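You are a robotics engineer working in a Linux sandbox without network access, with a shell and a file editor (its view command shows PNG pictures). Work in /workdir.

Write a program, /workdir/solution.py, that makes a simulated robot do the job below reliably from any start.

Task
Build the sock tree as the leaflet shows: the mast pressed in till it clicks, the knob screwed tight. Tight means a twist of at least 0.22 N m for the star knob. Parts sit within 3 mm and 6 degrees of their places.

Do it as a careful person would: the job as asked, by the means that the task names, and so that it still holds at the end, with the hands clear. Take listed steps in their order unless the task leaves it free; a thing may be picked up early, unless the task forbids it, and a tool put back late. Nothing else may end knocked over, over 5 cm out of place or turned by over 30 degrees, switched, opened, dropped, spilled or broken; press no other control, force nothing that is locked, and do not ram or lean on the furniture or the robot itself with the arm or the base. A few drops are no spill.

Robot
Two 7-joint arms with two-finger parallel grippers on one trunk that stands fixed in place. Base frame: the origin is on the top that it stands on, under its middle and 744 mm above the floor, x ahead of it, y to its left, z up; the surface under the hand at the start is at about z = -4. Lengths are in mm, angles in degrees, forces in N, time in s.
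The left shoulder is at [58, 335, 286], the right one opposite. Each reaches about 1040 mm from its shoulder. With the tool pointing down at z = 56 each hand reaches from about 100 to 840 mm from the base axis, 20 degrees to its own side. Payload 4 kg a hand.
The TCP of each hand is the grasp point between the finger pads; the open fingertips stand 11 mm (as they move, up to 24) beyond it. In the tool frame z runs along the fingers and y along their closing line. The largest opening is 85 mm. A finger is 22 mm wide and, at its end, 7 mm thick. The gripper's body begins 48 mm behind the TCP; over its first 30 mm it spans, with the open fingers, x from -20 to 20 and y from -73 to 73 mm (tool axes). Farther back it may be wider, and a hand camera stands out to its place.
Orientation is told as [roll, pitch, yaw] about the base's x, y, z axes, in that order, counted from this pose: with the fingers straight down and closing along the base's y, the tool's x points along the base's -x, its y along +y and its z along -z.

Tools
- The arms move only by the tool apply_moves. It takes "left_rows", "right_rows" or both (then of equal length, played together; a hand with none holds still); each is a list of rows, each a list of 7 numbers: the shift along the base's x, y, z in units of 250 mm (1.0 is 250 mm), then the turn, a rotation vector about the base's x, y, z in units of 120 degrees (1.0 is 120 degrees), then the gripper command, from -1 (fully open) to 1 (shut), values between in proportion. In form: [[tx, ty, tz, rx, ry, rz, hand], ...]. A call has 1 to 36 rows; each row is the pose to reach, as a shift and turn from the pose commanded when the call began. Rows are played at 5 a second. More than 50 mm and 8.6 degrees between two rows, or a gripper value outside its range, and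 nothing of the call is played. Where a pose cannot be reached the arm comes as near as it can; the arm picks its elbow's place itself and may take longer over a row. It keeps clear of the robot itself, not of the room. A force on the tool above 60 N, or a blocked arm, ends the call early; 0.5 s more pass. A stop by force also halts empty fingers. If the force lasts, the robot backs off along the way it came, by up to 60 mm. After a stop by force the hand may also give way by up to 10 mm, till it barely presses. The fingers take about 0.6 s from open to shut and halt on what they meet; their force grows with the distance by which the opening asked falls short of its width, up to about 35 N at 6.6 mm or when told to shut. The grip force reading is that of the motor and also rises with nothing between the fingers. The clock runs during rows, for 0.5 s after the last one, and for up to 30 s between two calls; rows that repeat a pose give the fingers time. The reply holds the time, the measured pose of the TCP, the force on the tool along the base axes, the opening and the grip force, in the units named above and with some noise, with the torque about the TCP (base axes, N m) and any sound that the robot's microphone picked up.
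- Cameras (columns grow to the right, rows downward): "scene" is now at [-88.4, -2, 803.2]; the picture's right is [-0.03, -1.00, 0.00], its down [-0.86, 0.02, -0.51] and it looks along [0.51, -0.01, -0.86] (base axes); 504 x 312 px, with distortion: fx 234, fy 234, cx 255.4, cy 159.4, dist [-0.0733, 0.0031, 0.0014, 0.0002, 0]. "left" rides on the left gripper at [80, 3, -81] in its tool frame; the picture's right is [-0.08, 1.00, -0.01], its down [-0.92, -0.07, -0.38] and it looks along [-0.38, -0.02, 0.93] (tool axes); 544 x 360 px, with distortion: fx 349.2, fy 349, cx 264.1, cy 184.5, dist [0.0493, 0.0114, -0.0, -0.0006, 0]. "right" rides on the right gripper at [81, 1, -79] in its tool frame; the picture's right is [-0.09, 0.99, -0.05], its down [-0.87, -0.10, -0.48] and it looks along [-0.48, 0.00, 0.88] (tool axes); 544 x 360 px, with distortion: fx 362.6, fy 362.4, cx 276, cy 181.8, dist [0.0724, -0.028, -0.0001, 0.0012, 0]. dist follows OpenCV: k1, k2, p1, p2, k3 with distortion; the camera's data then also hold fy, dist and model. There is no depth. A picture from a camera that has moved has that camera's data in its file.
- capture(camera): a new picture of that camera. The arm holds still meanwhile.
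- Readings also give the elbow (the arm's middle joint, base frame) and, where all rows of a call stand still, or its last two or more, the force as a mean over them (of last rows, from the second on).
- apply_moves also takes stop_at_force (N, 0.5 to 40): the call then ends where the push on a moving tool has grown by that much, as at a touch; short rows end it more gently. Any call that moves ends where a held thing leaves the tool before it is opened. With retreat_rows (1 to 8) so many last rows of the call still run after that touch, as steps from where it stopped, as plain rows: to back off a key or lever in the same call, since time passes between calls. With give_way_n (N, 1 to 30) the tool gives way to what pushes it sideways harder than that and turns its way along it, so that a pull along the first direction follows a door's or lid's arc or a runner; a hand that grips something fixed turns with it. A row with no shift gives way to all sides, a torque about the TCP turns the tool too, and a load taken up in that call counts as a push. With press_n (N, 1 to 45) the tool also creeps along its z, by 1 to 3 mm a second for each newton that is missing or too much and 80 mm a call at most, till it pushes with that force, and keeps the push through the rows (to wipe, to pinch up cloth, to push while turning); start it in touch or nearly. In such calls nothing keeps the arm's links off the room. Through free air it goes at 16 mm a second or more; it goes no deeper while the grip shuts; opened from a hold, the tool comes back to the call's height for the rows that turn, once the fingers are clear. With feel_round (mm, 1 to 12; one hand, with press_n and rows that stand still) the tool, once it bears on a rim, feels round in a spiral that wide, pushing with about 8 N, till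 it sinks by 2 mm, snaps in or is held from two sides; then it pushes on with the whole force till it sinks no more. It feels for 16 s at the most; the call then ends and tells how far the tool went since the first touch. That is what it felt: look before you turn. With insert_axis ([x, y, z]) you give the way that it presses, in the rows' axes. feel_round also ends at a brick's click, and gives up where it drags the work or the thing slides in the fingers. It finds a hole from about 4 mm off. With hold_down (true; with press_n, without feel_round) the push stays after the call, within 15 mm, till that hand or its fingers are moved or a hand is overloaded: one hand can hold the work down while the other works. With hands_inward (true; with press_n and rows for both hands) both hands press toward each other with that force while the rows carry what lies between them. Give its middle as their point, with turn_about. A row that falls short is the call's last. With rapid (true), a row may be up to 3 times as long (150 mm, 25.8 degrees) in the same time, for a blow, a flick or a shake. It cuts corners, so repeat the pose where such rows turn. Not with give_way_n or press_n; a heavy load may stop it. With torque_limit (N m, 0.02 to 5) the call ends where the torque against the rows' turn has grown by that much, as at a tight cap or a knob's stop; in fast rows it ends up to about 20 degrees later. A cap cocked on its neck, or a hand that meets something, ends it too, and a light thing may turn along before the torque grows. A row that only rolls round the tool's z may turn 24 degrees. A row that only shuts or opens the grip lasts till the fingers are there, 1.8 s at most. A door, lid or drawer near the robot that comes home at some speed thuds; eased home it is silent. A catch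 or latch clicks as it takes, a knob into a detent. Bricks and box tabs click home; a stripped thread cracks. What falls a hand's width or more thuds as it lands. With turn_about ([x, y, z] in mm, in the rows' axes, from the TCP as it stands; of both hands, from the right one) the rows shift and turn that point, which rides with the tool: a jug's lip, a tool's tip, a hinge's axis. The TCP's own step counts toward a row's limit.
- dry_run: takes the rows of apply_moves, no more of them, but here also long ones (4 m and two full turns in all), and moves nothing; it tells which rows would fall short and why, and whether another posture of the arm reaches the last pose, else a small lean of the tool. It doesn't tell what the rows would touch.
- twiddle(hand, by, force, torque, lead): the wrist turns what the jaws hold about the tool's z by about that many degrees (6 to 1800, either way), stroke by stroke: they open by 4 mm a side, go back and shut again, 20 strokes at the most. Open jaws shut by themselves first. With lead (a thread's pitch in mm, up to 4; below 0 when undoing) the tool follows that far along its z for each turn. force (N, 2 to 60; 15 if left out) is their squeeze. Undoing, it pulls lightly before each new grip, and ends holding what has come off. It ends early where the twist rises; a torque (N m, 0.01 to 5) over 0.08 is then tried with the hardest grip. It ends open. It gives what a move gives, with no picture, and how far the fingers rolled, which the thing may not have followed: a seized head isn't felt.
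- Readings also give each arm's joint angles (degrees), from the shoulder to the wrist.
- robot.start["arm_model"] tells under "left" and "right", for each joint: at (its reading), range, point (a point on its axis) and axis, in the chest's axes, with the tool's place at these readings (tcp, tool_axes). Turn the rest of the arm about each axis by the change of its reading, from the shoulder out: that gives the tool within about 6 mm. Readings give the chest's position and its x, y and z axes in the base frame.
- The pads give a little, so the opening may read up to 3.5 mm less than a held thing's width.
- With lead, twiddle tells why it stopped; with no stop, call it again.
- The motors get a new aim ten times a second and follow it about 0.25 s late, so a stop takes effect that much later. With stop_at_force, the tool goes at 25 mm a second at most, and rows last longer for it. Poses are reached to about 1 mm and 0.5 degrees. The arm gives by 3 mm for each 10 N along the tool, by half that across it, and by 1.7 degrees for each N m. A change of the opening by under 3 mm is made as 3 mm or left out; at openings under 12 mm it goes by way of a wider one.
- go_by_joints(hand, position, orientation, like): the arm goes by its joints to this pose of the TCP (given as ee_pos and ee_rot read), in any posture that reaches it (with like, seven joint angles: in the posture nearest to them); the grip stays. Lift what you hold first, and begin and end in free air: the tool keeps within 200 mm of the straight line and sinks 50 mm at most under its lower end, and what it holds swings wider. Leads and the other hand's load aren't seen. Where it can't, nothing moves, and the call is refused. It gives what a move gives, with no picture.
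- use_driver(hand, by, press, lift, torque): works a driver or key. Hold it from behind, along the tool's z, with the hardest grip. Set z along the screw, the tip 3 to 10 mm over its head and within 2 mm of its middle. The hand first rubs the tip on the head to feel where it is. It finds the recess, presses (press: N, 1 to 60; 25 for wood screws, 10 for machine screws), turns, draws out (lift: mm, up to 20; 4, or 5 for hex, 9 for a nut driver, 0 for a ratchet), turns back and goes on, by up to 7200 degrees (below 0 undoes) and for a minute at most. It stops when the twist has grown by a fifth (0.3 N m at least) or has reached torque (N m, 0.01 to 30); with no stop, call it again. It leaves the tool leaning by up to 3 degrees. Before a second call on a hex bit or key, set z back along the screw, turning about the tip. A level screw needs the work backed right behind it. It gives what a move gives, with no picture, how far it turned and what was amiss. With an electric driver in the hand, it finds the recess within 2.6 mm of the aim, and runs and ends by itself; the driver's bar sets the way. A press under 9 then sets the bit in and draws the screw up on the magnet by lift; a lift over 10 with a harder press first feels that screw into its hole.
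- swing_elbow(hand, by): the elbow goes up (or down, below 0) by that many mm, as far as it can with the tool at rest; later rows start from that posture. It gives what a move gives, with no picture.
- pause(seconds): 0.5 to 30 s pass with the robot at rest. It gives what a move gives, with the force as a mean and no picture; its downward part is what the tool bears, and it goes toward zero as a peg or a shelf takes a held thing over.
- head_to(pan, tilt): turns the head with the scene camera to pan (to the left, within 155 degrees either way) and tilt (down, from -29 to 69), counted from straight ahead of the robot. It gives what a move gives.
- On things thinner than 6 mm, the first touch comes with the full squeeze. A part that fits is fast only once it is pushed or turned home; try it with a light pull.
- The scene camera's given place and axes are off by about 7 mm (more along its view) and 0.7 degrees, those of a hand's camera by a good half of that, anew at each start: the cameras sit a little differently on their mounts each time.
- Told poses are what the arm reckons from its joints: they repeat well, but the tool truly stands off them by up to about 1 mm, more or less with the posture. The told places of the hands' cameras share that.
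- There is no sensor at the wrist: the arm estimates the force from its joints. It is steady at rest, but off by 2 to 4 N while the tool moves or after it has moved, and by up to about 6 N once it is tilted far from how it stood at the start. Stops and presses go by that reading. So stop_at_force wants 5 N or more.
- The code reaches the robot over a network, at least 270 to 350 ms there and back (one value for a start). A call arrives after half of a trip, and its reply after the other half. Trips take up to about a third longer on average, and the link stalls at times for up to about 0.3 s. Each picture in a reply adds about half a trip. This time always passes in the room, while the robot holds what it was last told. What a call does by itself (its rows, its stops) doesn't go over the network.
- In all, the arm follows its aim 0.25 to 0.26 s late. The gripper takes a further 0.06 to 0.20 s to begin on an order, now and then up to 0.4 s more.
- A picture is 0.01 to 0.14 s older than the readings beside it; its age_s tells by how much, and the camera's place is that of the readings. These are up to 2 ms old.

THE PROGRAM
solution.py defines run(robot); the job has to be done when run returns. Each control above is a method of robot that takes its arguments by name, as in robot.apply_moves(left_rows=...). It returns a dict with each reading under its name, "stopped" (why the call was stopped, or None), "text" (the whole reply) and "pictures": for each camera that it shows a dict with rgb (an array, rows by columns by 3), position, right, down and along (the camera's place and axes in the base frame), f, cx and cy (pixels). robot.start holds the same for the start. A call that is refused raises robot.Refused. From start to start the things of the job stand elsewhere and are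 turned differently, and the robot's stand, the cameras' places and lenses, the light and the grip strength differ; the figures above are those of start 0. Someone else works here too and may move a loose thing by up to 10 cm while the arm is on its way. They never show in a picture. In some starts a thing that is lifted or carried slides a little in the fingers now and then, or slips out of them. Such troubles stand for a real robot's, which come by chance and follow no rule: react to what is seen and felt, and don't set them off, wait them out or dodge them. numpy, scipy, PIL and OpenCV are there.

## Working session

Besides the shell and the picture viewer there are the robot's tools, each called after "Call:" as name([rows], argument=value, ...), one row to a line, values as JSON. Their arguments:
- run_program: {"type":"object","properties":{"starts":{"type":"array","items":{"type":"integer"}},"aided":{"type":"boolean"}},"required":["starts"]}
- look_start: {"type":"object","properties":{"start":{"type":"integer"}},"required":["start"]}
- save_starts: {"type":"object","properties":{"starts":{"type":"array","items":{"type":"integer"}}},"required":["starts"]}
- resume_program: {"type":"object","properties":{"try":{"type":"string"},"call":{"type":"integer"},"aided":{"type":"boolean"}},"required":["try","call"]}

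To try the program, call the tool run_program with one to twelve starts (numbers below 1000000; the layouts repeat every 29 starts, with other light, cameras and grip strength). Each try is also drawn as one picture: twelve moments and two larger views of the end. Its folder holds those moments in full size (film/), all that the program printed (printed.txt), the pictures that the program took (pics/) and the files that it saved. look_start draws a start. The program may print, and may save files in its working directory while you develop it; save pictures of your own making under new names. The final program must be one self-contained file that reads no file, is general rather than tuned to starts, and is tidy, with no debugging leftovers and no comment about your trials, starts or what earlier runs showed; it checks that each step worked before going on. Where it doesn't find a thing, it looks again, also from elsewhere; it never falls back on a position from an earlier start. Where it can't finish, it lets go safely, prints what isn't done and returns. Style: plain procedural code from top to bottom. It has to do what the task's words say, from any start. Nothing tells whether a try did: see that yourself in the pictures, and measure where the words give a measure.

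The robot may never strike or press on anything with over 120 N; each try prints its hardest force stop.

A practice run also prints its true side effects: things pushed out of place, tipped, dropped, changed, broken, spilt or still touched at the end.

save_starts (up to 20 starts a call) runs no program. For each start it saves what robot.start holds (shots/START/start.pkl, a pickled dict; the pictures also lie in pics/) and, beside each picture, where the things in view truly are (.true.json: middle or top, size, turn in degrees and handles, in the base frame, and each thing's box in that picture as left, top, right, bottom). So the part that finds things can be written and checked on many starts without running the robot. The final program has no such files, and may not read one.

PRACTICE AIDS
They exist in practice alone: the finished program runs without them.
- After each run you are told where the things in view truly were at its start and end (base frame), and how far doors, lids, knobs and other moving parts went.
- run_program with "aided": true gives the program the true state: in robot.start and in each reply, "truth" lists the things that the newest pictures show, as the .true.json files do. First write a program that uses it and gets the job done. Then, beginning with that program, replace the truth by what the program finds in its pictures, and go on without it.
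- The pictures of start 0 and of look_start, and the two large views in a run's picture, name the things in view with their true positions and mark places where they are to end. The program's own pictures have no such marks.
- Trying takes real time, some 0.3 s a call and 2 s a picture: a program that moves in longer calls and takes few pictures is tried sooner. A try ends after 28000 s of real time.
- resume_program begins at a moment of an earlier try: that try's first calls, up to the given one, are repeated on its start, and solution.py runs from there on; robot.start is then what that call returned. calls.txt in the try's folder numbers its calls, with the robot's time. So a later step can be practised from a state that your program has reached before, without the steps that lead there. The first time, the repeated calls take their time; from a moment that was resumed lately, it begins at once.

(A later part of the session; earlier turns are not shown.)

View /workdir/tmp/m0.png

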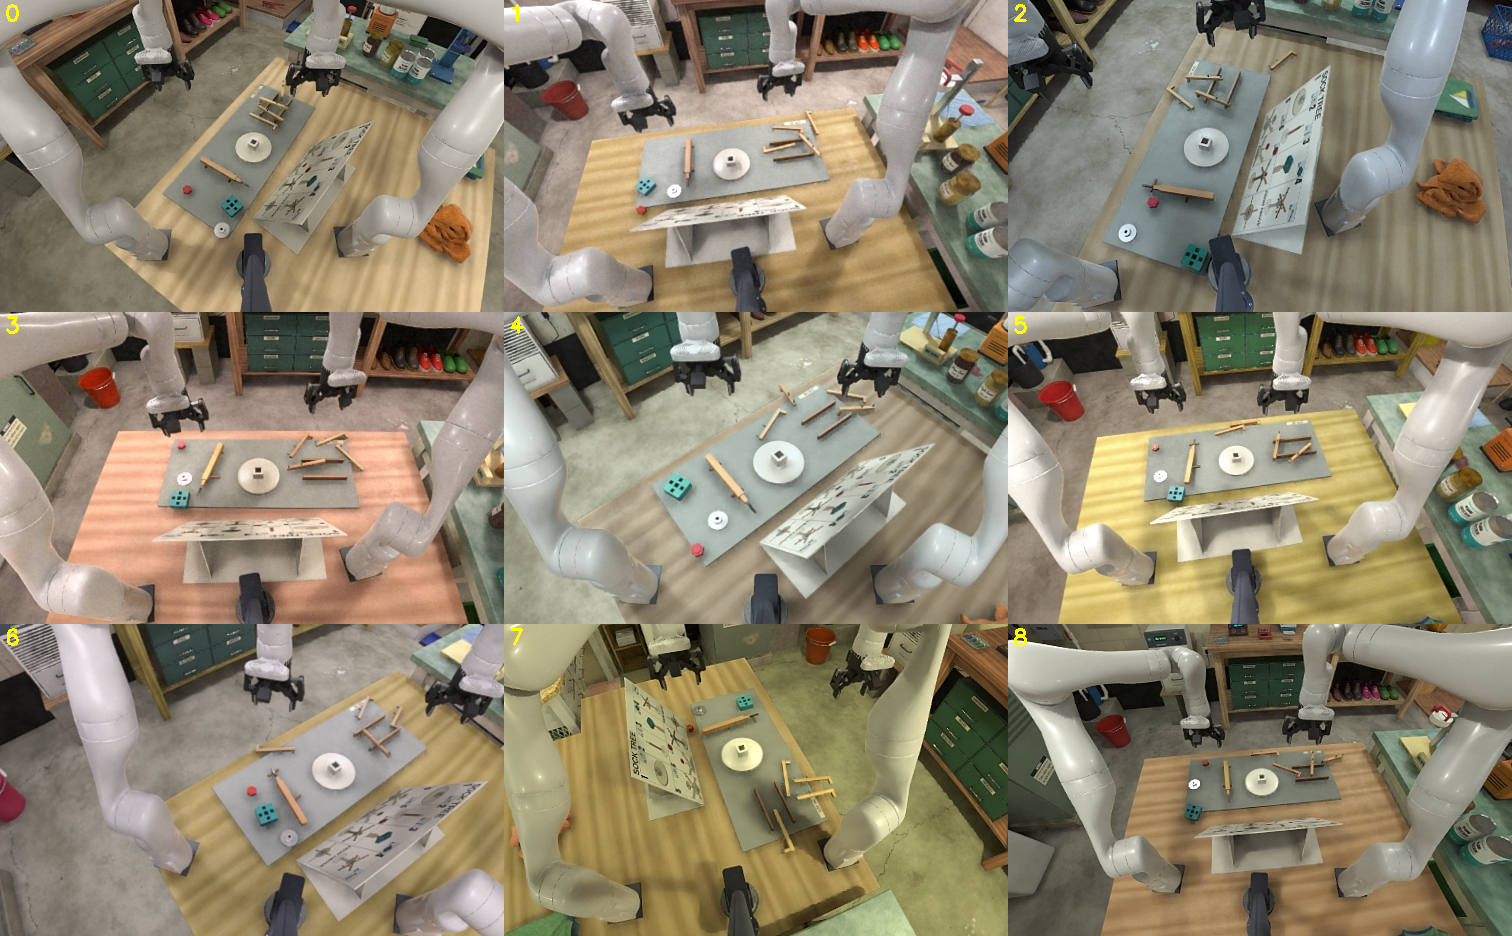

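View /workdir/tmp/m1.png

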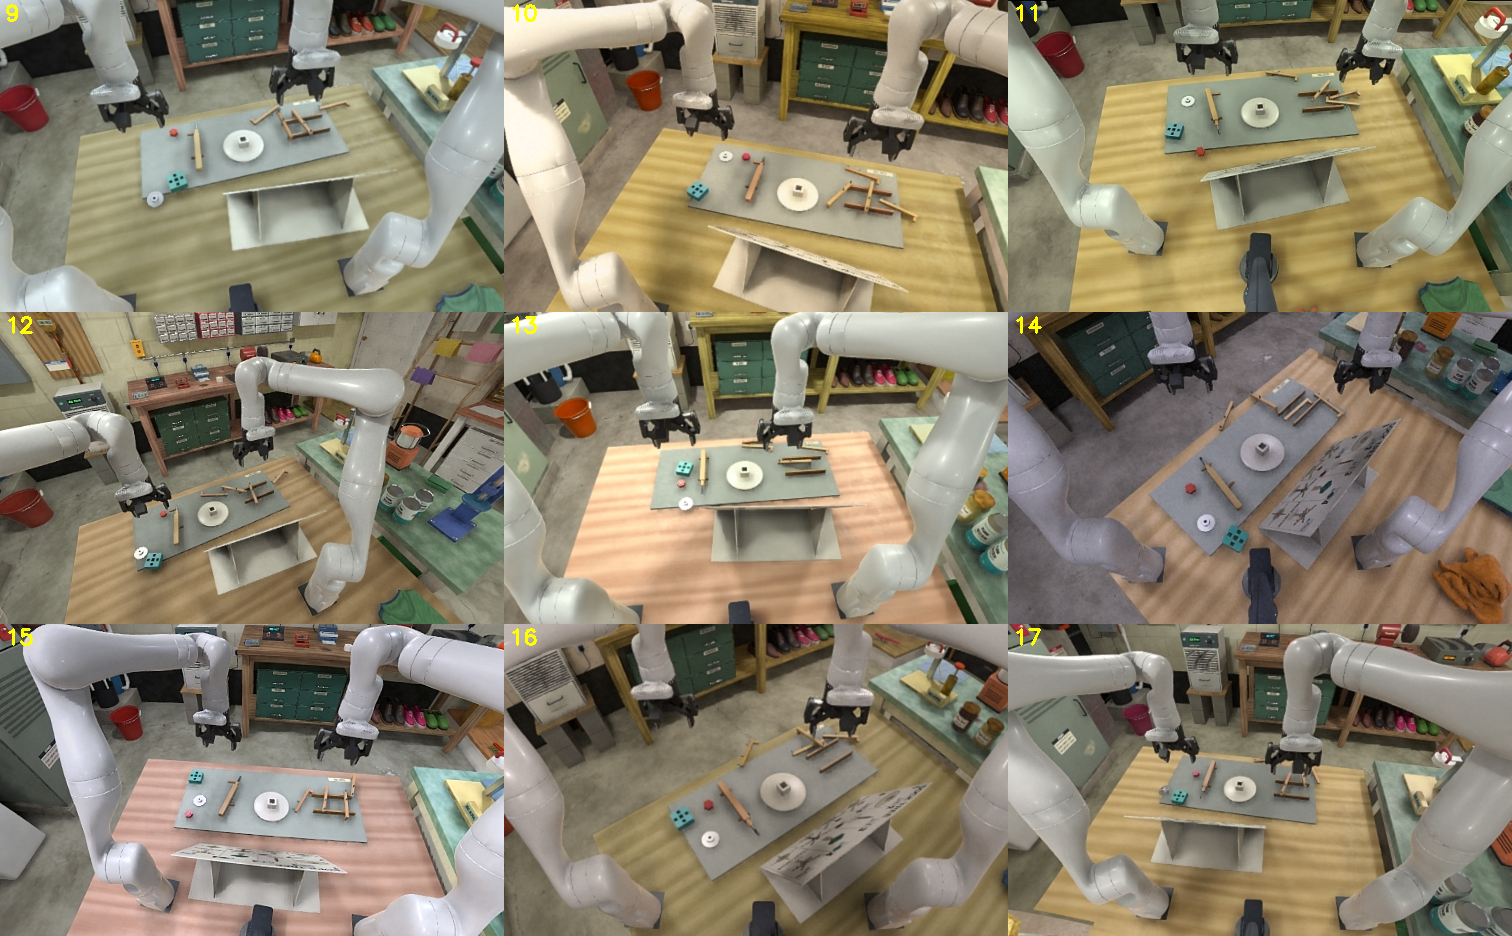

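View /workdir/tmp/m2.png

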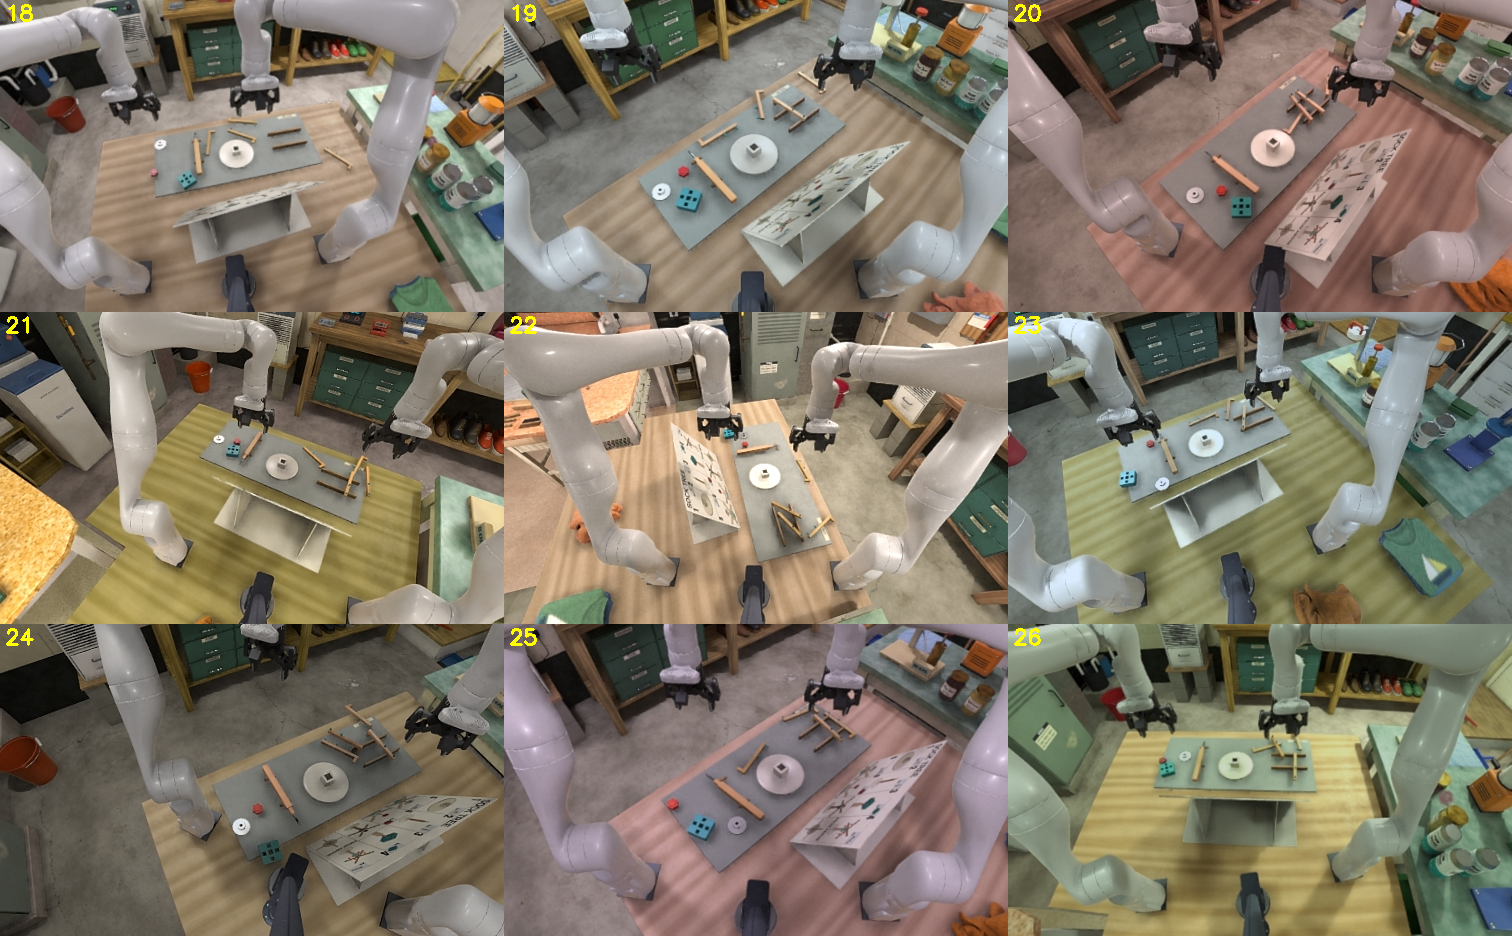

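```bash
cd /workdir && tail -n +131 tmp/all.txt | sed 's/drying //; s/ \+/ /g' | tr '\n' ';' | sed 's/==/\n==/g'
```

```text
 star knob [669, 186, 15] [32, 32, 20] 159 0; wooden mast [576, 129, 21] [19, 19, 215] -3 93;
== 11; canning lid [439, -688, 203] [62, 62, 7] -167 0; clamp disc [576, 299, 16] [50, 50, 17] 80 0; arm [607, -288, 13] [131, 11, 42] -92 90; arm [641, -202, 31] [131, 11, 42] 146 0; arm [733, -54, 13] [131, 11, 42] 82 90; arm [646, -299, 13] [131, 11, 42] 114 90; board [564, 30, 14] [691, 314, 29] 100 0; foot [535, 24, 29] [139, 139, 42] 100 0; leaflet [250, -48, 132] [420, 193, 265] 106 0; square hub [431, 319, 19] [54, 54, 22] 85 0; star knob [359, 216, 11] [31, 31, 20] -76 9; wooden mast [526, 194, 25] [18, 18, 215] 116 90;
== 12; clamp disc [480, 256, 9] [53, 53, 18] -104 0; arm [665, -496, 2] [139, 12, 44] 124 88; arm [655, -219, 24] [139, 12, 44] -129 1; arm [589, -299, 24] [139, 12, 44] -6 0; arm [677, -115, 7] [139, 12, 44] -110 90; board [589, -77, 7] [727, 309, 30] 94 0; foot [560, -79, 23] [147, 147, 44] 94 0; leaflet [292, -215, 125] [420, 193, 265] 87 0; square hub [419, 205, 12] [57, 57, 24] -21 0; star knob [645, 146, 11] [33, 33, 22] 140 0; wooden mast [564, 92, 17] [20, 20, 228] 4 93;
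== 13; clamp disc [446, 167, 16] [52, 52, 17] -98 0; arm [667, -367, 13] [136, 11, 43] 75 90; arm [701, -129, 13] [136, 11, 43] 80 90; arm [593, -268, 20] [136, 11, 43] 79 9; arm [741, -134, 7] [136, 11, 43] 92 108; board [581, -60, 13] [711, 297, 30] 89 0; foot [553, -59, 29] [143, 143, 43] 89 0; leaflet [301, -139, 131] [420, 193, 265] 85 0; square hub [608, 178, 18] [55, 55, 23] 163 0; star knob [534, 187, 18] [32, 32, 21] 161 0; wooden mast [584, 103, 24] [19, 19, 222] 176 90;
== 14; clamp disc [180, 160, 17] [56, 56, 19] -142 0; arm [609, 103, 2] [147, 12, 47] 162 0; arm [614, -174, 14] [147, 12, 47] 134 90; arm [663, -43, 17] [147, 12, 47] 42 12; arm [636, -300, 14] [147, 12, 47] 39 90; board [445, -6, 14] [736, 297, 29] 135 0; foot [426, -26, 31] [155, 155, 47] 135 0; leaflet [242, -212, 132] [420, 193, 265] 135 0; square hub [126, 70, 17] [60, 60, 25] -31 9; star knob [296, 214, 19] [35, 35, 23] -172 0; wooden mast [314, 122, 24] [21, 21, 241] 46 92;
== 15; clamp disc [437, 311, 14] [51, 51, 17] -53 0; arm [622, -313, 28] [133, 11, 42] 169 1; arm [518, -274, 29] [133, 11, 42] 0 0; arm [529, -190, 29] [133, 11, 42] 172 0; arm [516, -104, 12] [133, 11, 42] 158 90; board [493, 24, 12] [734, 313, 29] 96 0; foot [464, 21, 27] [140, 140, 42] 96 0; leaflet [182, 36, 130] [420, 193, 265] 95 0; square hub [548, 362, 17] [54, 54, 22] -175 0; star knob [363, 331, 16] [32, 32, 21] 38 0; wooden mast [484, 189, 21] [19, 19, 218] 6 93;
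== 16; clamp disc [275, 163, 18] [55, 55, 18] 98 0; arm [702, -298, 15] [144, 12, 46] 89 90; arm [644, -167, 15] [144, 12, 46] 121 90; arm [684, -175, 28] [144, 12, 46] -139 4; arm [623, 61, 9] [144, 12, 46] 166 98; board [472, -46, 15] [692, 304, 30] 125 0; foot [448, -62, 32] [152, 152, 46] 125 0; leaflet [235, -213, 133] [420, 193, 265] 125 0; square hub [343, 261, 21] [59, 59, 24] -53 0; star knob [391, 180, 20] [35, 35, 22] 66 0; wooden mast [379, 83, 27] [20, 20, 236] -149 90;
== 17; clamp disc [534, 441, 11] [54, 54, 18] -155 18; arm [641, -206, 26] [141, 12, 45] -176 1; arm [682, -272, 9] [141, 12, 45] -167 90; arm [585, -123, 26] [141, 12, 45] 160 0; arm [759, -40, 0] [141, 12, 45] 101 90; board [588, 83, 9] [692, 314, 30] 84 0; foot [559, 86, 25] [149, 149, 45] 84 0; leaflet [291, 182, 126] [420, 193, 265] 88 0; square hub [492, 350, 15] [58, 58, 24] -8 0; star knob [635, 306, 14] [34, 34, 22] 91 0; wooden mast [603, 242, 20] [20, 20, 231] 172 90;
== 18; clamp disc [609, 270, 12] [53, 53, 18] -99 0; arm [421, -493, 0] [140, 12, 44] 40 90; arm [690, -114, 9] [140, 12, 44] -105 90; arm [603, -95, 9] [140, 12, 44] 58 90; arm [584, 51, 9] [140, 12, 44] 173 90; board [534, -57, 9] [699, 308, 29] 94 0; foot [505, -60, 25] [148, 148, 44] 94 0; leaflet [213, -64, 127] [420, 193, 265] 98 0; square hub [403, 149, 15] [57, 57, 24] -61 0; star knob [456, 286, 14] [33, 33, 22] 79 0; wooden mast [532, 104, 19] [20, 20, 229] 4 92;
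== 19; clamp disc [334, 283, 14] [58, 58, 19] 155 0; arm [842, -260, 2] [154, 13, 49] 40 90; arm [658, -146, 28] [154, 13, 49] -135 0; arm [559, 113, 10] [154, 13, 49] -52 90; arm [705, -42, 10] [154, 13, 49] -173 90; board [494, 7, 10] [706, 304, 31] 130 0; foot [472, -11, 28] [162, 162, 49] 130 0; leaflet [254, -194, 128] [420, 193, 265] 126 0; square hub [301, 189, 17] [63, 63, 26] -104 0; star knob [401, 218, 16] [37, 37, 24] -172 0; wooden mast [389, 130, 22] [22, 22, 252] 40 92;
== 20; clamp disc [207, 273, 17] [56, 56, 18] -157 0; arm [564, -10, 14] [146, 12, 46] -21 90; arm [648, -50, 32] [146, 12, 46] 52 0; arm [763, -118, 17] [146, 12, 46] -2 12; arm [612, -19, 32] [146, 12, 46] 40 0; board [442, 84, 14] [708, 318, 30] 147 0; foot [426, 59, 31] [154, 154, 46] 147 0; leaflet [232, -154, 132] [420, 193, 265] 150 0; square hub [190, 119, 20] [60, 60, 25] 101 0; star knob [233, 193, 19] [35, 35, 23] 46 0; wooden mast [308, 182, 25] [21, 21, 239] 57 92;
== 21; clamp disc [626, 392, 10] [53, 53, 18] -19 0; arm [683, -280, 7] [140, 12, 44] 163 90; arm [551, -238, 25] [140, 12, 44] 170 0; arm [667, -70, 7] [140, 12, 44] 53 90; arm [604, -320, 10] [140, 12, 44] -171 12; board [588, 52, 8] [738, 299, 29] 82 0; foot [561, 56, 23] [147, 147, 44] 82 0; leaflet [280, 22, 126] [420, 193, 265] 83 0; square hub [570, 295, 13] [57, 57, 24] -170 0; star knob [633, 299, 12] [33, 33, 22] 121 0; wooden mast [611, 220, 19] [20, 20, 228] 169 90;
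== 22; clamp disc [769, 74, 11] [52, 52, 17] 58 0; arm [247, -264, 8] [137, 12, 43] 132 90; arm [248, -136, 25] [137, 12, 43] -139 2; arm [538, -221, 2] [137, 12, 43] 20 107; arm [314, -126, 25] [137, 12, 43] -120 2; board [501, -66, 8] [735, 299, 30] 15 0; foot [494, -39, 24] [145, 145, 43] 15 0; leaflet [399, 225, 126] [420, 193, 265] 21 0; square hub [770, 156, 14] [56, 56, 23] 18 0; star knob [691, 63, 13] [33, 33, 21] -150 0; wooden mast [656, -9, 19] [19, 19, 224] -75 90;
== 23; clamp disc [421, 193, 10] [55, 55, 18] -122 0; arm [709, -22, 7] [144, 12, 46] 106 90; arm [740, -333, 7] [144, 12, 46] -156 90; arm [648, -201, 24] [144, 12, 46] 162 0; arm [741, -151, 7] [144, 12, 46] 163 90; board [596, -4, 7] [721, 298, 30] 102 0; foot [569, -10, 23] [152, 152, 46] 102 0; leaflet [302, -24, 124] [420, 193, 265] 103 0; square hub [476, 324, 13] [59, 59, 24] 86 0; star knob [629, 227, 12] [34, 34, 22] -133 0; wooden mast [561, 158, 17] [20, 20, 236] 12 93;
== 24; clamp disc [104, 202, 9] [57, 57, 19] -20 0; arm [733, -9, 2] [150, 13, 47] -124 90; arm [606, -124, 23] [150, 13, 47] -127 0; arm [526, 11, 5] [150, 13, 47] 84 90; arm [577, 7, 13] [150, 13, 47] 72 11; board [392, 34, 5] [717, 296, 29] 143 0; foot [375, 12, 23] [158, 158, 47] 143 0; leaflet [238, -211, 123] [420, 193, 265] 142 0; square hub [68, 84, 11] [61, 61, 25] 133 12; star knob [178, 180, 11] [36, 36, 23] 21 0; wooden mast [259, 132, 17] [21, 21, 245] -131 90;
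== 25; clamp disc [252, 77, 12] [58, 58, 19] 54 0; arm [696, -264, 9] [151, 13, 48] 47 90; arm [655, -213, 27] [151, 13, 48] -140 0; arm [734, -114, 9] [151, 13, 48] 124 90; arm [509, 50, 9] [151, 13, 48] -26 90; board [468, -25, 9] [710, 308, 30] 136 0; foot [448, -46, 27] [160, 160, 48] 136 0; leaflet [310, -293, 127] [420, 193, 265] 138 0; square hub [232, 181, 15] [62, 62, 26] -18 0; star knob [299, 284, 14] [36, 36, 23] 10 0; wooden mast [349, 101, 20] [21, 21, 248] 46 92;
== 26; clamp disc [644, 225, 13] [55, 55, 18] -99 0; arm [669, -312, 10] [144, 12, 46] 180 90; arm [492, -251, 26] [144, 12, 46] 165 0; arm [638, -157, 10] [144, 12, 46] -77 90; arm [620, -201, 22] [144, 12, 46] 9 7; board [579, -6, 9] [691, 296, 29] 79 0; foot [552, 0, 26] [152, 152, 46] 79 0; leaflet [294, 5, 128] [420, 193, 265] 79 0; square hub [574, 300, 16] [59, 59, 24] -78 0; star knob [627, 326, 15] [34, 34, 22] -71 0; wooden mast [603, 154, 20] [20, 20, 235] -11 93;
== 27; clamp disc [284, 167, 11] [57, 57, 19] 117 0; arm [690, -430, -1] [150, 13, 47] 53 90; arm [682, -197, 26] [150, 13, 47] -174 0; arm [732, -27, 8] [150, 13, 47] 149 102; arm [644, -73, 8] [150, 13, 47] 49 90; board [530, -8, 8] [698, 318, 31] 124 0; foot [505, -25, 25] [158, 158, 47] 124 0; leaflet [263, -178, 125] [420, 193, 265] 115 0; square hub [363, 265, 14] [61, 61, 25] -22 0; star knob [425, 304, 13] [36, 36, 23] -130 0; wooden mast [440, 124, 20] [21, 21, 245] -151 90;
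== 28; clamp disc [319, 154, 7] [51, 51, 17] 35 0; arm [741, -293, -4] [135, 11, 43] -159 90; arm [752, -82, -2] [135, 11, 43] -136 89; arm [558, 67, 4] [135, 11, 43] -83 90; arm [474, -139, 4] [135, 11, 43] 22 90; board [463, -13, 5] [696, 306, 29] 127 0; foot [440, -31, 20] [143, 143, 43] 127 0; leaflet [232, -188, 123] [420, 193, 265] 127 0; square hub [209, 122, 10] [55, 55, 23] -157 0; star knob [358, 298, 9] [32, 32, 21] 16 0; wooden mast [366, 114, 16] [19, 19, 221] -146 90;
```

```bash
cd /workdir && cat > lib0.py <<'E'
import numpy as np, cv2, pickle
from scipy.spatial.transform import Rotation as Rot
R0=np.diag([-1.,1,-1])
S={}
def upd(r):
    for k,v in r.items():
        if k!='pictures': S[k]=v
    return r
def pose(h):
    return np.array(S[h+'_ee_pos'],float), Rot.from_euler('xyz',S[h+'_ee_rot'],degrees=True).as_matrix()@R0
def eul(R): return Rot.from_matrix(R@R0.T).as_euler('xyz',degrees=True)
def unit(v): v=np.array(v,float); return v/np.linalg.norm(v)
G={'left':-1,'right':-1}
def rows_to(h,p,R,step=45,ang=8):
    p0,Ra=pose(h)
    d=np.array(p)-p0; rv=np.degrees(Rot.from_matrix(R@Ra.T).as_rotvec())
    n=int(max(1,np.ceil(np.linalg.norm(d)/step),np.ceil(np.linalg.norm(rv)/ang)))
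    return [list(d*k/n/250)+list(rv*k/n/120)+[G[h]] for k in range(1,n+1)]
def move(robot,h,p,R,step=45,ang=8,**kw):
    rows=rows_to(h,p,R,step,ang)
    return upd(robot.apply_moves(**{h+'_rows':rows},**kw))
CAM={}
def init(robot):
    upd(robot.start)
    for h in('left','right'):
        c=robot.start['pictures'].get(h) if robot.start.get('pictures') else None
        if c is None: c=robot.capture(camera=h)['pictures'][h]
        p,R=pose(h)
        CAM[h]=(R.T@(np.array(c['position'])-p), R.T@np.array([c['right'],c['down'],c['along']]).T)
def cam_pose(h,eye,target,down):
    a=unit(np.array(target,float)-eye); d=unit(down-a*np.dot(down,a)); r=np.cross(d,a)
    Rc=np.array([r,d,a]).T
    R=Rot.from_matrix(Rc@CAM[h][1].T).as_matrix()
    return np.array(eye)-R@CAM[h][0],R
def down(yaw): return Rot.from_euler('z',yaw,degrees=True).as_matrix()@R0
E
cat > ex1.py <<'E'
def run(robot):
    init(robot)
    print(robot.start['truth'])
    pics=[]
    def shot(h):
        r=robot.capture(camera=h); pics.append((r['pictures'][h],r.get('truth'))); 
        return r
    n=np.array([np.cos(np.radians(50)),np.sin(np.radians(50)),0]); l=np.array([-n[1],n[0],0])
    c=np.array([249,-208,130.])+n*20
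    move(robot,'right',[550,-400,400],down(0))
    for off,d in((0,330),(-105,190),(105,190)):
      for dz in ((0,) if off==0 else (50,-50)):
        t=c+l*off+np.array([0,0,dz])-n*dz*.4
        p,R=cam_pose('left',t+unit(n+[0,0,.6])*d,t,np.array([0,0,1.]) if 0 else np.array([0,0,-1.]))
        print(p,eul(R))
        try:
            r=upd(robot.go_by_joints(hand='left',position=list(p),orientation=list(eul(R)))) if off==0 else move(robot,'left',p,R)
        except robot.Refused as e:
            print('ref',e); continue
        print(r['text'], r.keys(), r['pictures'].keys())
        r=shot('left')
    print(r['text'],r.keys())
    pickle.dump(pics,open('pics.pkl','wb'))
E
cat lib0.py ex1.py > solution.py
```

```text
(no output)
```

Call:
run_program(starts=[0], aided=true)

```text
start 0: the program ran to its end; ended at 18 s after 11 calls; force stops 0; side effects: none; picture: runs/004_start0/film.png
truly, at the start (base frame, mm): square hub middle [191.0, 72.0, 17.0], turned 134.0 degrees; drying arm middle [778.0, -155.0, 14.0], turned -8.0 degrees; drying arm middle [672.0, -101.0, 29.0], turned -119.0 degrees; drying arm middle [586.0, -52.0, 11.0], turned 58.0 degrees; drying arm middle [612.0, -83.0, 29.0], turned 50.0 degrees; clamp disc middle [109.0, 105.0, 14.0], turned -104.0 degrees; wooden mast middle [324.0, 105.0, 23.0], turned -126.0 degrees; star knob middle [256.0, 240.0, 16.0], turned -41.0 degrees; sock tree leaflet middle [249.0, -208.0, 129.0], turned 140.0 degrees; sock tree foot middle [445.0, -7.0, 27.0], turned 147.0 degrees; sock tree board middle [460.0, 17.0, 11.0], turned 147.0 degrees
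truly, at the end (base frame, mm): square hub middle [191.0, 72.0, 17.0], turned 134.0 degrees; drying arm middle [778.0, -155.0, 14.0], turned -8.0 degrees; drying arm middle [672.0, -101.0, 29.0], turned -119.0 degrees; drying arm middle [586.0, -52.0, 11.0], turned 58.0 degrees; drying arm middle [612.0, -83.0, 29.0], turned 50.0 degrees; clamp disc middle [109.0, 105.0, 14.0], turned -104.0 degrees; wooden mast middle [324.0, 105.0, 23.0], turned -126.0 degrees; star knob middle [256.0, 240.0, 16.0], turned -41.0 degrees; sock tree leaflet middle [249.0, -208.0, 129.0], turned 140.0 degrees; sock tree foot middle [445.0, -7.0, 27.0], turned 147.0 degrees; sock tree board middle [460.0, 17.0, 11.0], turned 147.0 degrees
79.9, 77.1]
left_wrist_force: [7.3, 1.6, -3.2]
left_moment: [-0.3, 0.81, -0.75]
left_opening: 85.2
left_grip_force: 0.1
left_joint angles: [-13.5, 74.0, -59.1, 114.6, -34.2, 40.1, 129.8]
left_elbow: [450.0, 431.8, 407.0]
right_ee_pos: [549.7, -399.8, 400.2]
right_ee_rot: [0.1, -0.1, 0.0]
right_wrist_force: [1.1, -2.6, 0.8]
right_moment: [0.31, 0.28, -0.11]
right_opening: 85.2
right_grip_force: 0.0
right_joint angles: [-30.2, 31.9, -47.3, 54.8, 23.3, 101.3, 172.5]
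right_elbow: [245.0, -446.0, 644.8]
left joints allow a turn about the tool's z of: [140.0, -340.0]
chest position: [-0.1, -0.2, 286.0]
chest axes: [[1.0, 0.0, 0.0], [0.0, 1.0, 0.0], [0.0, 0.0, 1.0]]
head pan, tilt: [-1.6, 59.3] dict_keys(['stopped', 'text', 't', 'left_ee_pos', 'left_ee_rot', 'left_wrist_force', 'left_moment', 'left_opening', 'left_grip_force', 'left_joint angles', 'left_elbow', 'right_ee_pos', 'right_ee_rot', 'right_wrist_force', 'right_moment', 'right_opening', 'right_grip_force', 'right_joint angles', 'right_elbow', "left joints allow a turn about the tool's z of", 'chest position', 'chest axes', 'head pan, tilt', 'truth', 'pictures']) dict_keys([])
[254.063964   -35.14815798  87.0996168 ] [25.86484338 80.29537948 76.72549922]
t: 16.9
left_ee_pos: [254.2, -34.3, 87.8]
left_ee_rot: [24.8, 80.5, 75.6]
left_wrist_force: [7.5, 1.4, -2.9]
left_moment: [-0.51, 0.65, -0.81]
left_opening: 85.2
left_grip_force: 0.0
left_joint angles: [-15.1, 84.5, -49.7, 107.6, -26.5, 45.0, 136.2]
left_elbow: [461.9, 447.1, 330.7]
right_ee_pos: [549.8, -399.9, 400.0]
right_ee_rot: [0.1, 0.0, 0.0]
right_wrist_force: [1.1, -2.6, 0.7]
right_moment: [0.31, 0.29, -0.12]
right_opening: 85.2
right_grip_force: 0.0
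right_joint angles: [-30.2, 31.9, -47.3, 54.7, 23.3, 101.3, 172.5]
right_elbow: [245.0, -446.0, 644.8]
left joints allow a turn about the tool's z of: [110.0, -350.0]
chest position: [-0.1, -0.2, 286.0]
chest axes: [[1.0, 0.0, 0.0], [0.0, 1.0, 0.0], [0.0, 0.0, 1.0]]
head pan, tilt: [-1.6, 59.3] dict_keys(['stopped', 'text', 't', 'left_ee_pos', 'left_ee_rot', 'left_wrist_force', 'left_moment', 'left_opening', 'left_grip_force', 'left_joint angles', 'left_elbow', 'right_ee_pos', 'right_ee_rot', 'right_wrist_force', 'right_moment', 'right_opening', 'right_grip_force', 'right_joint angles', 'right_elbow', "left joints allow a turn about the tool's z of", 'chest position', 'chest axes', 'head pan, tilt', 'truth', 'pictures']) dict_keys([])
taken dict_keys(['stopped', 'text', 'taken', 'truth', 'pictures'])
```

```bash
cd /workdir && ls -R runs/004_start0; cat runs/004_start0/calls.txt; grep -n -i "ref\|stopp" runs/004_start0/printed.txt | cut -c1-300 | head
```

```text
runs/004_start0:
calls.txt
film
film.png
pics
pics.pkl
printed.txt
solution.py

runs/004_start0/film:
00_0s.png
01_0s.png
02_6s.png
03_6s.png
04_6s.png
05_11s.png
06_11s.png
07_17s.png
08_17s.png
09_17s.png
10_18s.png
11_18s.png

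runs/004_start0/pics:
000_left.json
000_left.png
000_right.json
000_right.png
000_scene.json
000_scene.png
004_left.json
004_left.png
006_left.json
006_left.png
009_left.json
009_left.png
011_left.json
011_left.png
014_left.json
014_left.png
1 2.2 s apply_moves
2 5.6 s go_by_joints
3 5.9 s capture
4 8.5 s apply_moves
5 8.8 s capture
6 11.1 s apply_moves
7 11.4 s capture
8 14.3 s apply_moves
9 14.6 s capture
10 16.9 s apply_moves
11 17.2 s capture
22:head pan, tilt: [-1.6, 59.3] dict_keys(['stopped', 'text', 't', 'left_ee_pos', 'left_ee_rot', 'left_wrist_force', 'left_moment', 'left_opening', 'left_grip_force', 'left_joint angles', 'left_elbow', 'right_ee_pos', 'right_ee_rot', 'right_wrist_force', 'right_moment', 'right_opening', 'right_grip_
44:head pan, tilt: [-1.6, 59.3] dict_keys(['stopped', 'text', 't', 'left_ee_pos', 'left_ee_rot', 'left_wrist_force', 'left_moment', 'left_opening', 'left_grip_force', 'left_joint angles', 'left_elbow', 'right_ee_pos', 'right_ee_rot', 'right_wrist_force', 'right_moment', 'right_opening', 'right_grip_
66:head pan, tilt: [-1.6, 59.3] dict_keys(['stopped', 'text', 't', 'left_ee_pos', 'left_ee_rot', 'left_wrist_force', 'left_moment', 'left_opening', 'left_grip_force', 'left_joint angles', 'left_elbow', 'right_ee_pos', 'right_ee_rot', 'right_wrist_force', 'right_moment', 'right_opening', 'right_grip_
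88:head pan, tilt: [-1.6, 59.3] dict_keys(['stopped', 'text', 't', 'left_ee_pos', 'left_ee_rot', 'left_wrist_force', 'left_moment', 'left_opening', 'left_grip_force', 'left_joint angles', 'left_elbow', 'right_ee_pos', 'right_ee_rot', 'right_wrist_force', 'right_moment', 'right_opening', 'right_grip_
110:head pan, tilt: [-1.6, 59.3] dict_keys(['stopped', 'text', 't', 'left_ee_pos', 'left_ee_rot', 'left_wrist_force', 'left_moment', 'left_opening', 'left_grip_force', 'left_joint angles', 'left_elbow', 'right_ee_pos', 'right_ee_rot', 'right_wrist_force', 'right_moment', 'right_opening', 'right_grip
111:taken dict_keys(['stopped', 'text', 'taken', 'truth', 'pictures'])
```

View /workdir/runs/004_start0/film.png

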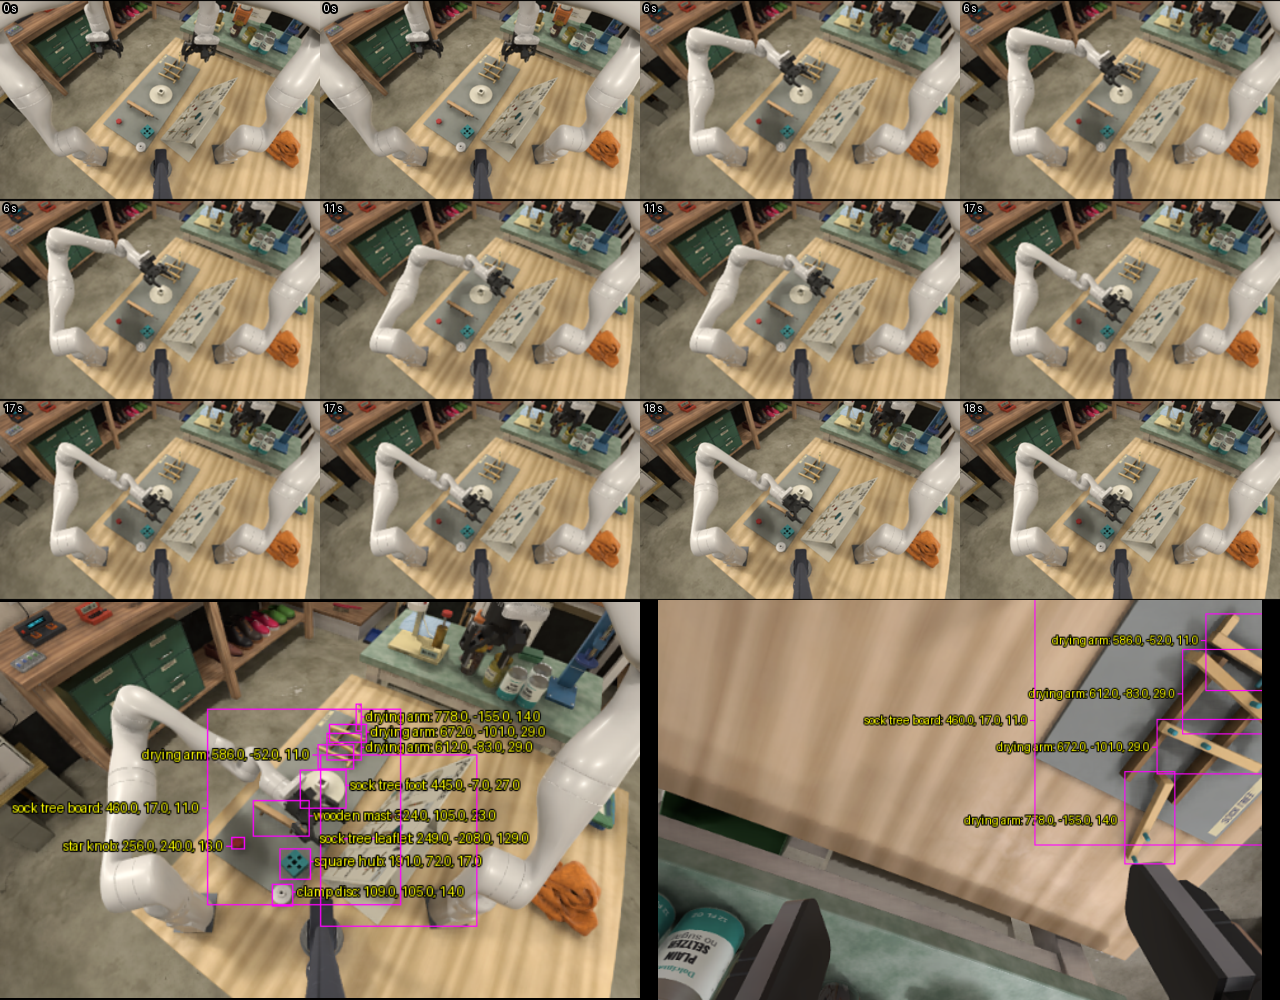

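```bash
cd /workdir && cat > tile.py <<'E'
import sys,cv2,numpy as np
# tile.py out cols scale files...
out,cols,sc=sys.argv[1],int(sys.argv[2]),float(sys.argv[3])
ims=[]
for f in sys.argv[4:]:
    im=cv2.imread(f); im=cv2.resize(im,(int(544*sc),int(360*sc)),interpolation=cv2.INTER_CUBIC if sc>1 else cv2.INTER_AREA)
    cv2.putText(im,f.split('/')[-1][:-4],(3,14),0,0.45,(0,255,255),1); ims.append(im)
while len(ims)%cols: ims.append(ims[0]*0)
cv2.imwrite(out,np.vstack([np.hstack(ims[i:i+cols]) for i in range(0,len(ims),cols)]))
E
P=runs/004_start0/pics; python3 tile.py tmp/a.png 1 2.2 $P/004_left.png;  python3 tile.py tmp/b.png 2 1.4 $P/006_left.png $P/011_left.png $P/009_left.png $P/014_left.png
```

```text
(no output)
```

View /workdir/tmp/a.png

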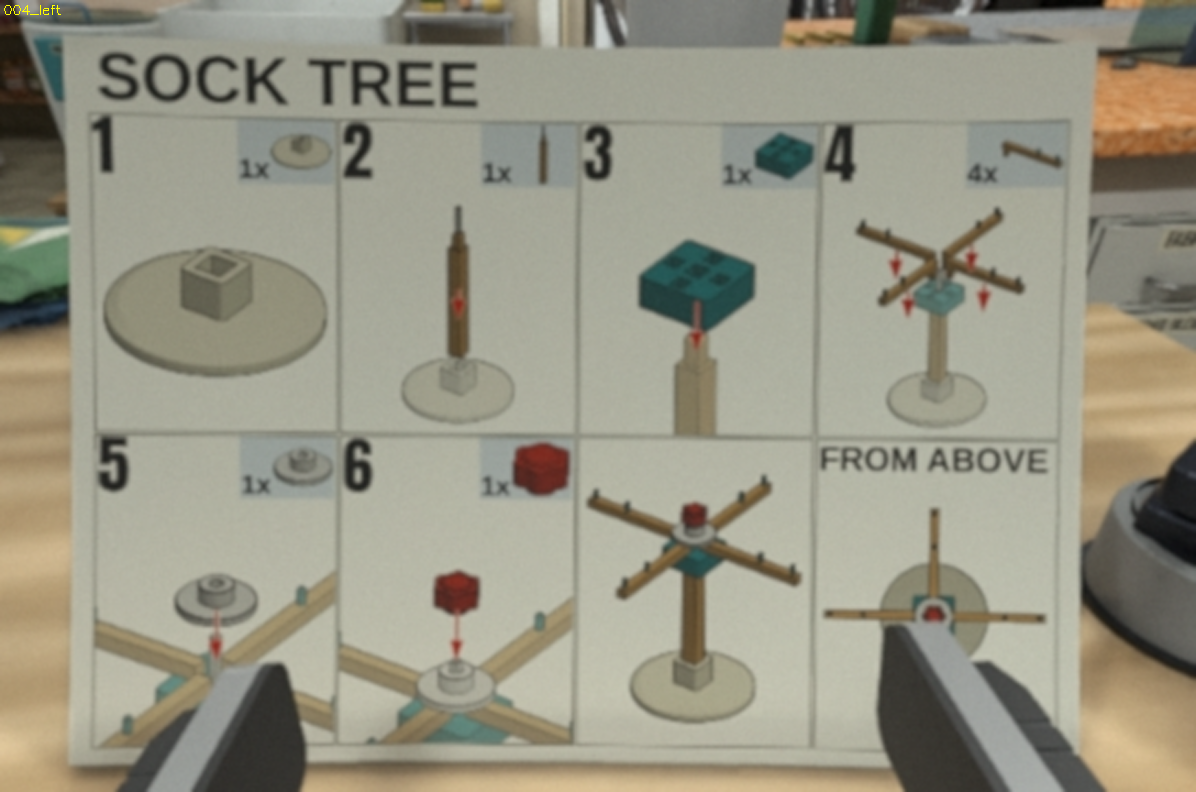

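View /workdir/tmp/b.png

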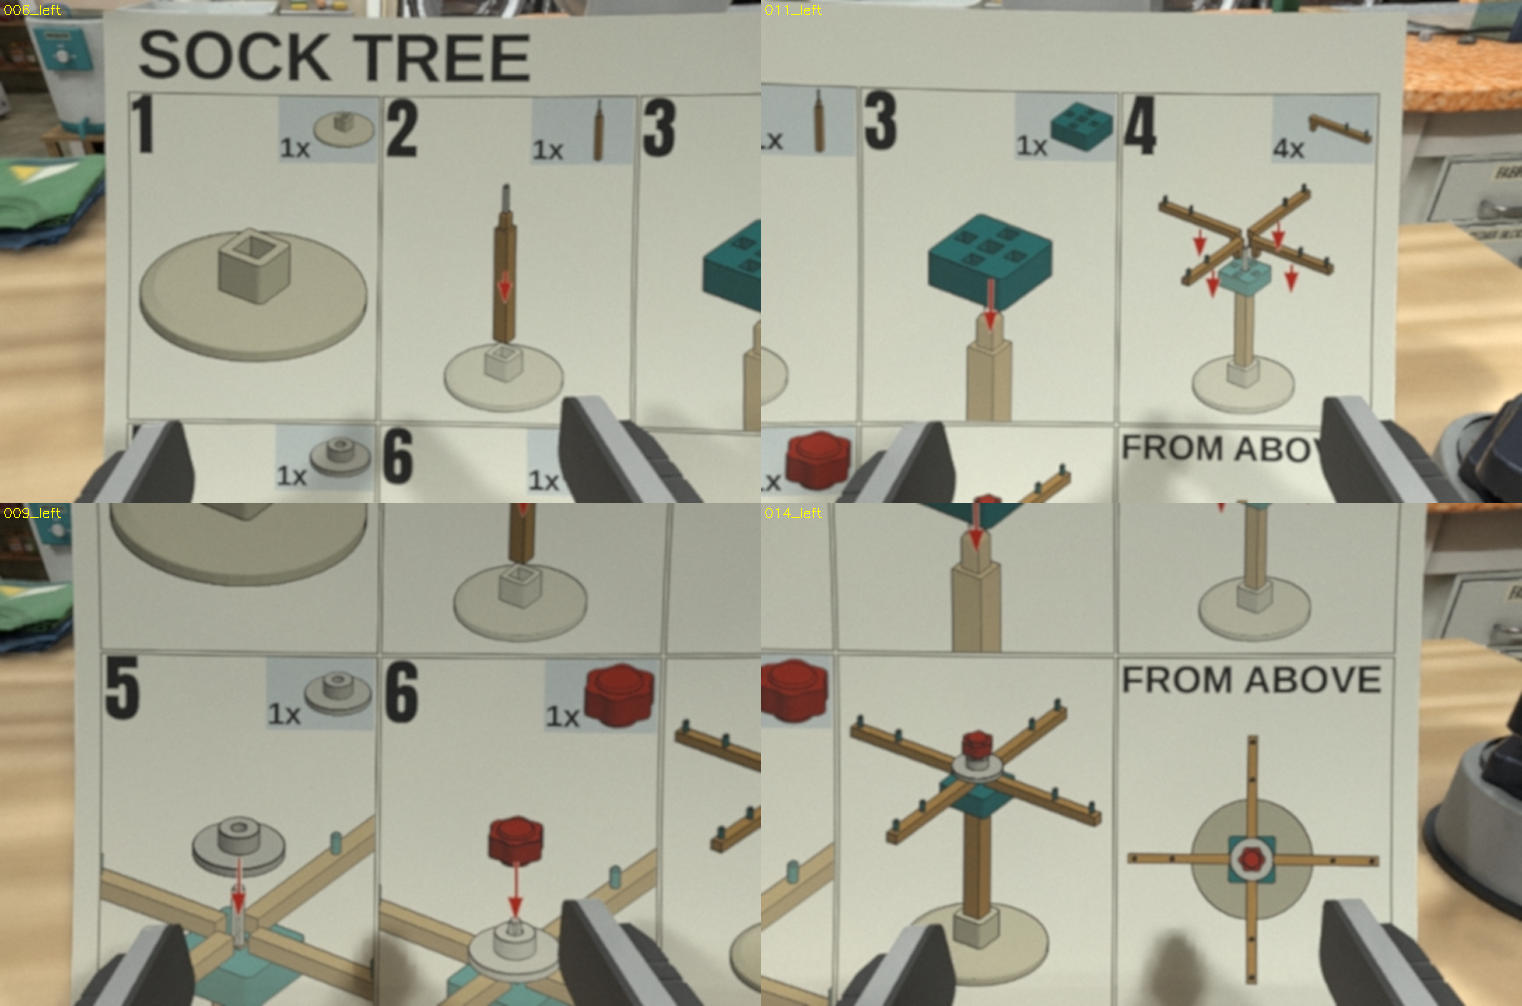

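```bash
cd /workdir && cat > ex2.py <<'E'
def run(robot):
    init(robot)
    T=robot.start['truth']
    if isinstance(T,dict): print(T.keys()); T=T.get('things') or T['scene']
    def get(n): return [t for t in T if n in t['name']]
    pics=[]
    def look(h,name,t,az,el,d):
        # camera stands at azimuth az from the target
        v=np.array([np.cos(np.radians(az))*np.cos(np.radians(el)),np.sin(np.radians(az))*np.cos(np.radians(el)),np.sin(np.radians(el))])
        dn=np.array([np.cos(np.radians(az)),np.sin(np.radians(az)),0]) if el>80 else np.array([0,0,-1.])
        p,R=cam_pose(h,np.array(t)+v*d,t,dn)
        try: r=upd(robot.go_by_joints(hand=h,position=list(p),orientation=list(eul(R))))
        except robot.Refused as e: print('ref',name,az,el,e); return
        if r['stopped']: print(r['stopped'])
        r=robot.capture(camera=h); pics.append((name,h,pose(h),r['pictures'][h],r.get('truth')))
    move(robot,'right',[550,-400,400],down(0))
    f=get('foot')[0]['centre']
    look('left','foot',[f[0],f[1],45],57,89,170)
    look('left','foot',[f[0],f[1],35],80,50,190)
    m=np.array(get('mast')[0]['centre']); a=np.array([np.cos(np.radians(54)),np.sin(np.radians(54)),0])
    look('left','mast',m,144,89,230)
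    look('left','mast',m+a*90,144,89,165)
    look('left','mast',m-a*80,100,89,165)
    look('left','mast',m+a*90,80,55,200)
    for n in('hub','disc','knob'):
        c=get(n)[0]['centre']
        look('left',n,c,30,89,170)
        look('left',n,c,10,55,200)
    upd(robot.go_by_joints(hand='left',position=[400,350,350],orientation=[0,0,0]))
    A=get('drying')
    for c in ([586,-52,11],[672,-101,29],[778,-155,14]):
        look('right','arm',c,-120,89,180)
        look('right','arm',c,-100,58,200)
    pickle.dump(pics,open('pics.pkl','wb'))
E
cat lib0.py ex2.py > solution.py; head -c 600 runs/004_start0/printed.txt
```

```text
[{'name': 'square hub', 'centre': [191.0, 72.0, 17.0], 'size': [58.0, 58.0, 24.0], 'yaw': 134.0, 'tilt': 0, 'foot_top_z': [5.0, 29.0]}, {'name': 'drying arm', 'centre': [778.0, -155.0, 14.0], 'size': [141.0, 12.0, 45.0], 'yaw': -8.0, 'tilt': 12, 'foot_top_z': [-23.0, 51.0]}, {'name': 'drying arm', 'centre': [672.0, -101.0, 29.0], 'size': [141.0, 12.0, 45.0], 'yaw': -119.0, 'tilt': 0, 'foot_top_z': [7.0, 51.0]}, {'name': 'drying arm', 'centre': [586.0, -52.0, 11.0], 'size': [141.0, 12.0, 45.0], 'yaw': 58.0, 'tilt': 90, 'foot_top_z': [5.0, 17.0]}, {'name': 'drying arm', 'centre': [612.0, -83.0, 
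```

Call:
run_program(starts=[0], aided=true)

```text
start 0: the program ran to its end; ended at 74 s after 37 calls; force stops 0; side effects: none; picture: runs/005_start0/film.png
truly, at the start (base frame, mm): square hub middle [191.0, 72.0, 17.0], turned 134.0 degrees; drying arm middle [778.0, -155.0, 14.0], turned -8.0 degrees; drying arm middle [672.0, -101.0, 29.0], turned -119.0 degrees; drying arm middle [586.0, -52.0, 11.0], turned 58.0 degrees; drying arm middle [612.0, -83.0, 29.0], turned 50.0 degrees; clamp disc middle [109.0, 105.0, 14.0], turned -104.0 degrees; wooden mast middle [324.0, 105.0, 23.0], turned -126.0 degrees; star knob middle [256.0, 240.0, 16.0], turned -41.0 degrees; sock tree leaflet middle [249.0, -208.0, 129.0], turned 140.0 degrees; sock tree foot middle [445.0, -7.0, 27.0], turned 147.0 degrees; sock tree board middle [460.0, 17.0, 11.0], turned 147.0 degrees
truly, at the end (base frame, mm): square hub middle [191.0, 72.0, 17.0], turned 134.0 degrees; drying arm middle [778.0, -155.0, 14.0], turned -8.0 degrees; drying arm middle [685.0, -106.0, 29.0], turned -88.0 degrees; drying arm middle [585.0, -51.0, 11.0], turned 56.0 degrees; drying arm middle [613.0, -77.0, 29.0], turned 60.0 degrees; clamp disc middle [109.0, 105.0, 14.0], turned -104.0 degrees; wooden mast middle [324.0, 105.0, 23.0], turned -126.0 degrees; star knob middle [256.0, 239.0, 16.0], turned -41.0 degrees; sock tree board middle [460.0, 16.0, 11.0], turned 147.0 degrees; sock tree foot middle [445.0, -7.0, 27.0], turned 147.0 degrees; jar sealer middle [1116.0, -433.0, 224.0], turned -123.0 degrees; new plum jam jar middle [956.0, -604.0, 153.0], turned -165.0 degrees; canning lid middle [956.0, -604.0, 208.0], turned -165.0 degrees
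ref mast 144 89 it found no way there; nothing moved
```

```bash
cd /workdir; P=runs/005_start0/pics; ls $P/*.png | grep -v 000_ | tr '\n' ' '; F=($(ls $P/*.png | grep -v 000_)); python3 tile.py tmp/a.png 3 1 ${F[@]:0:11};  python3 tile.py tmp/b.png 3 1 ${F[@]:11:6}
```

```text
runs/005_start0/pics/004_left.png runs/005_start0/pics/006_left.png runs/005_start0/pics/009_left.png runs/005_start0/pics/012_left.png runs/005_start0/pics/015_left.png runs/005_start0/pics/018_left.png runs/005_start0/pics/020_left.png runs/005_start0/pics/023_left.png runs/005_start0/pics/025_left.png runs/005_start0/pics/028_left.png runs/005_start0/pics/030_left.png runs/005_start0/pics/034_right.png runs/005_start0/pics/037_right.png runs/005_start0/pics/040_right.png runs/005_start0/pics/042_right.png runs/005_start0/pics/045_right.png runs/005_start0/pics/047_right.png 
```

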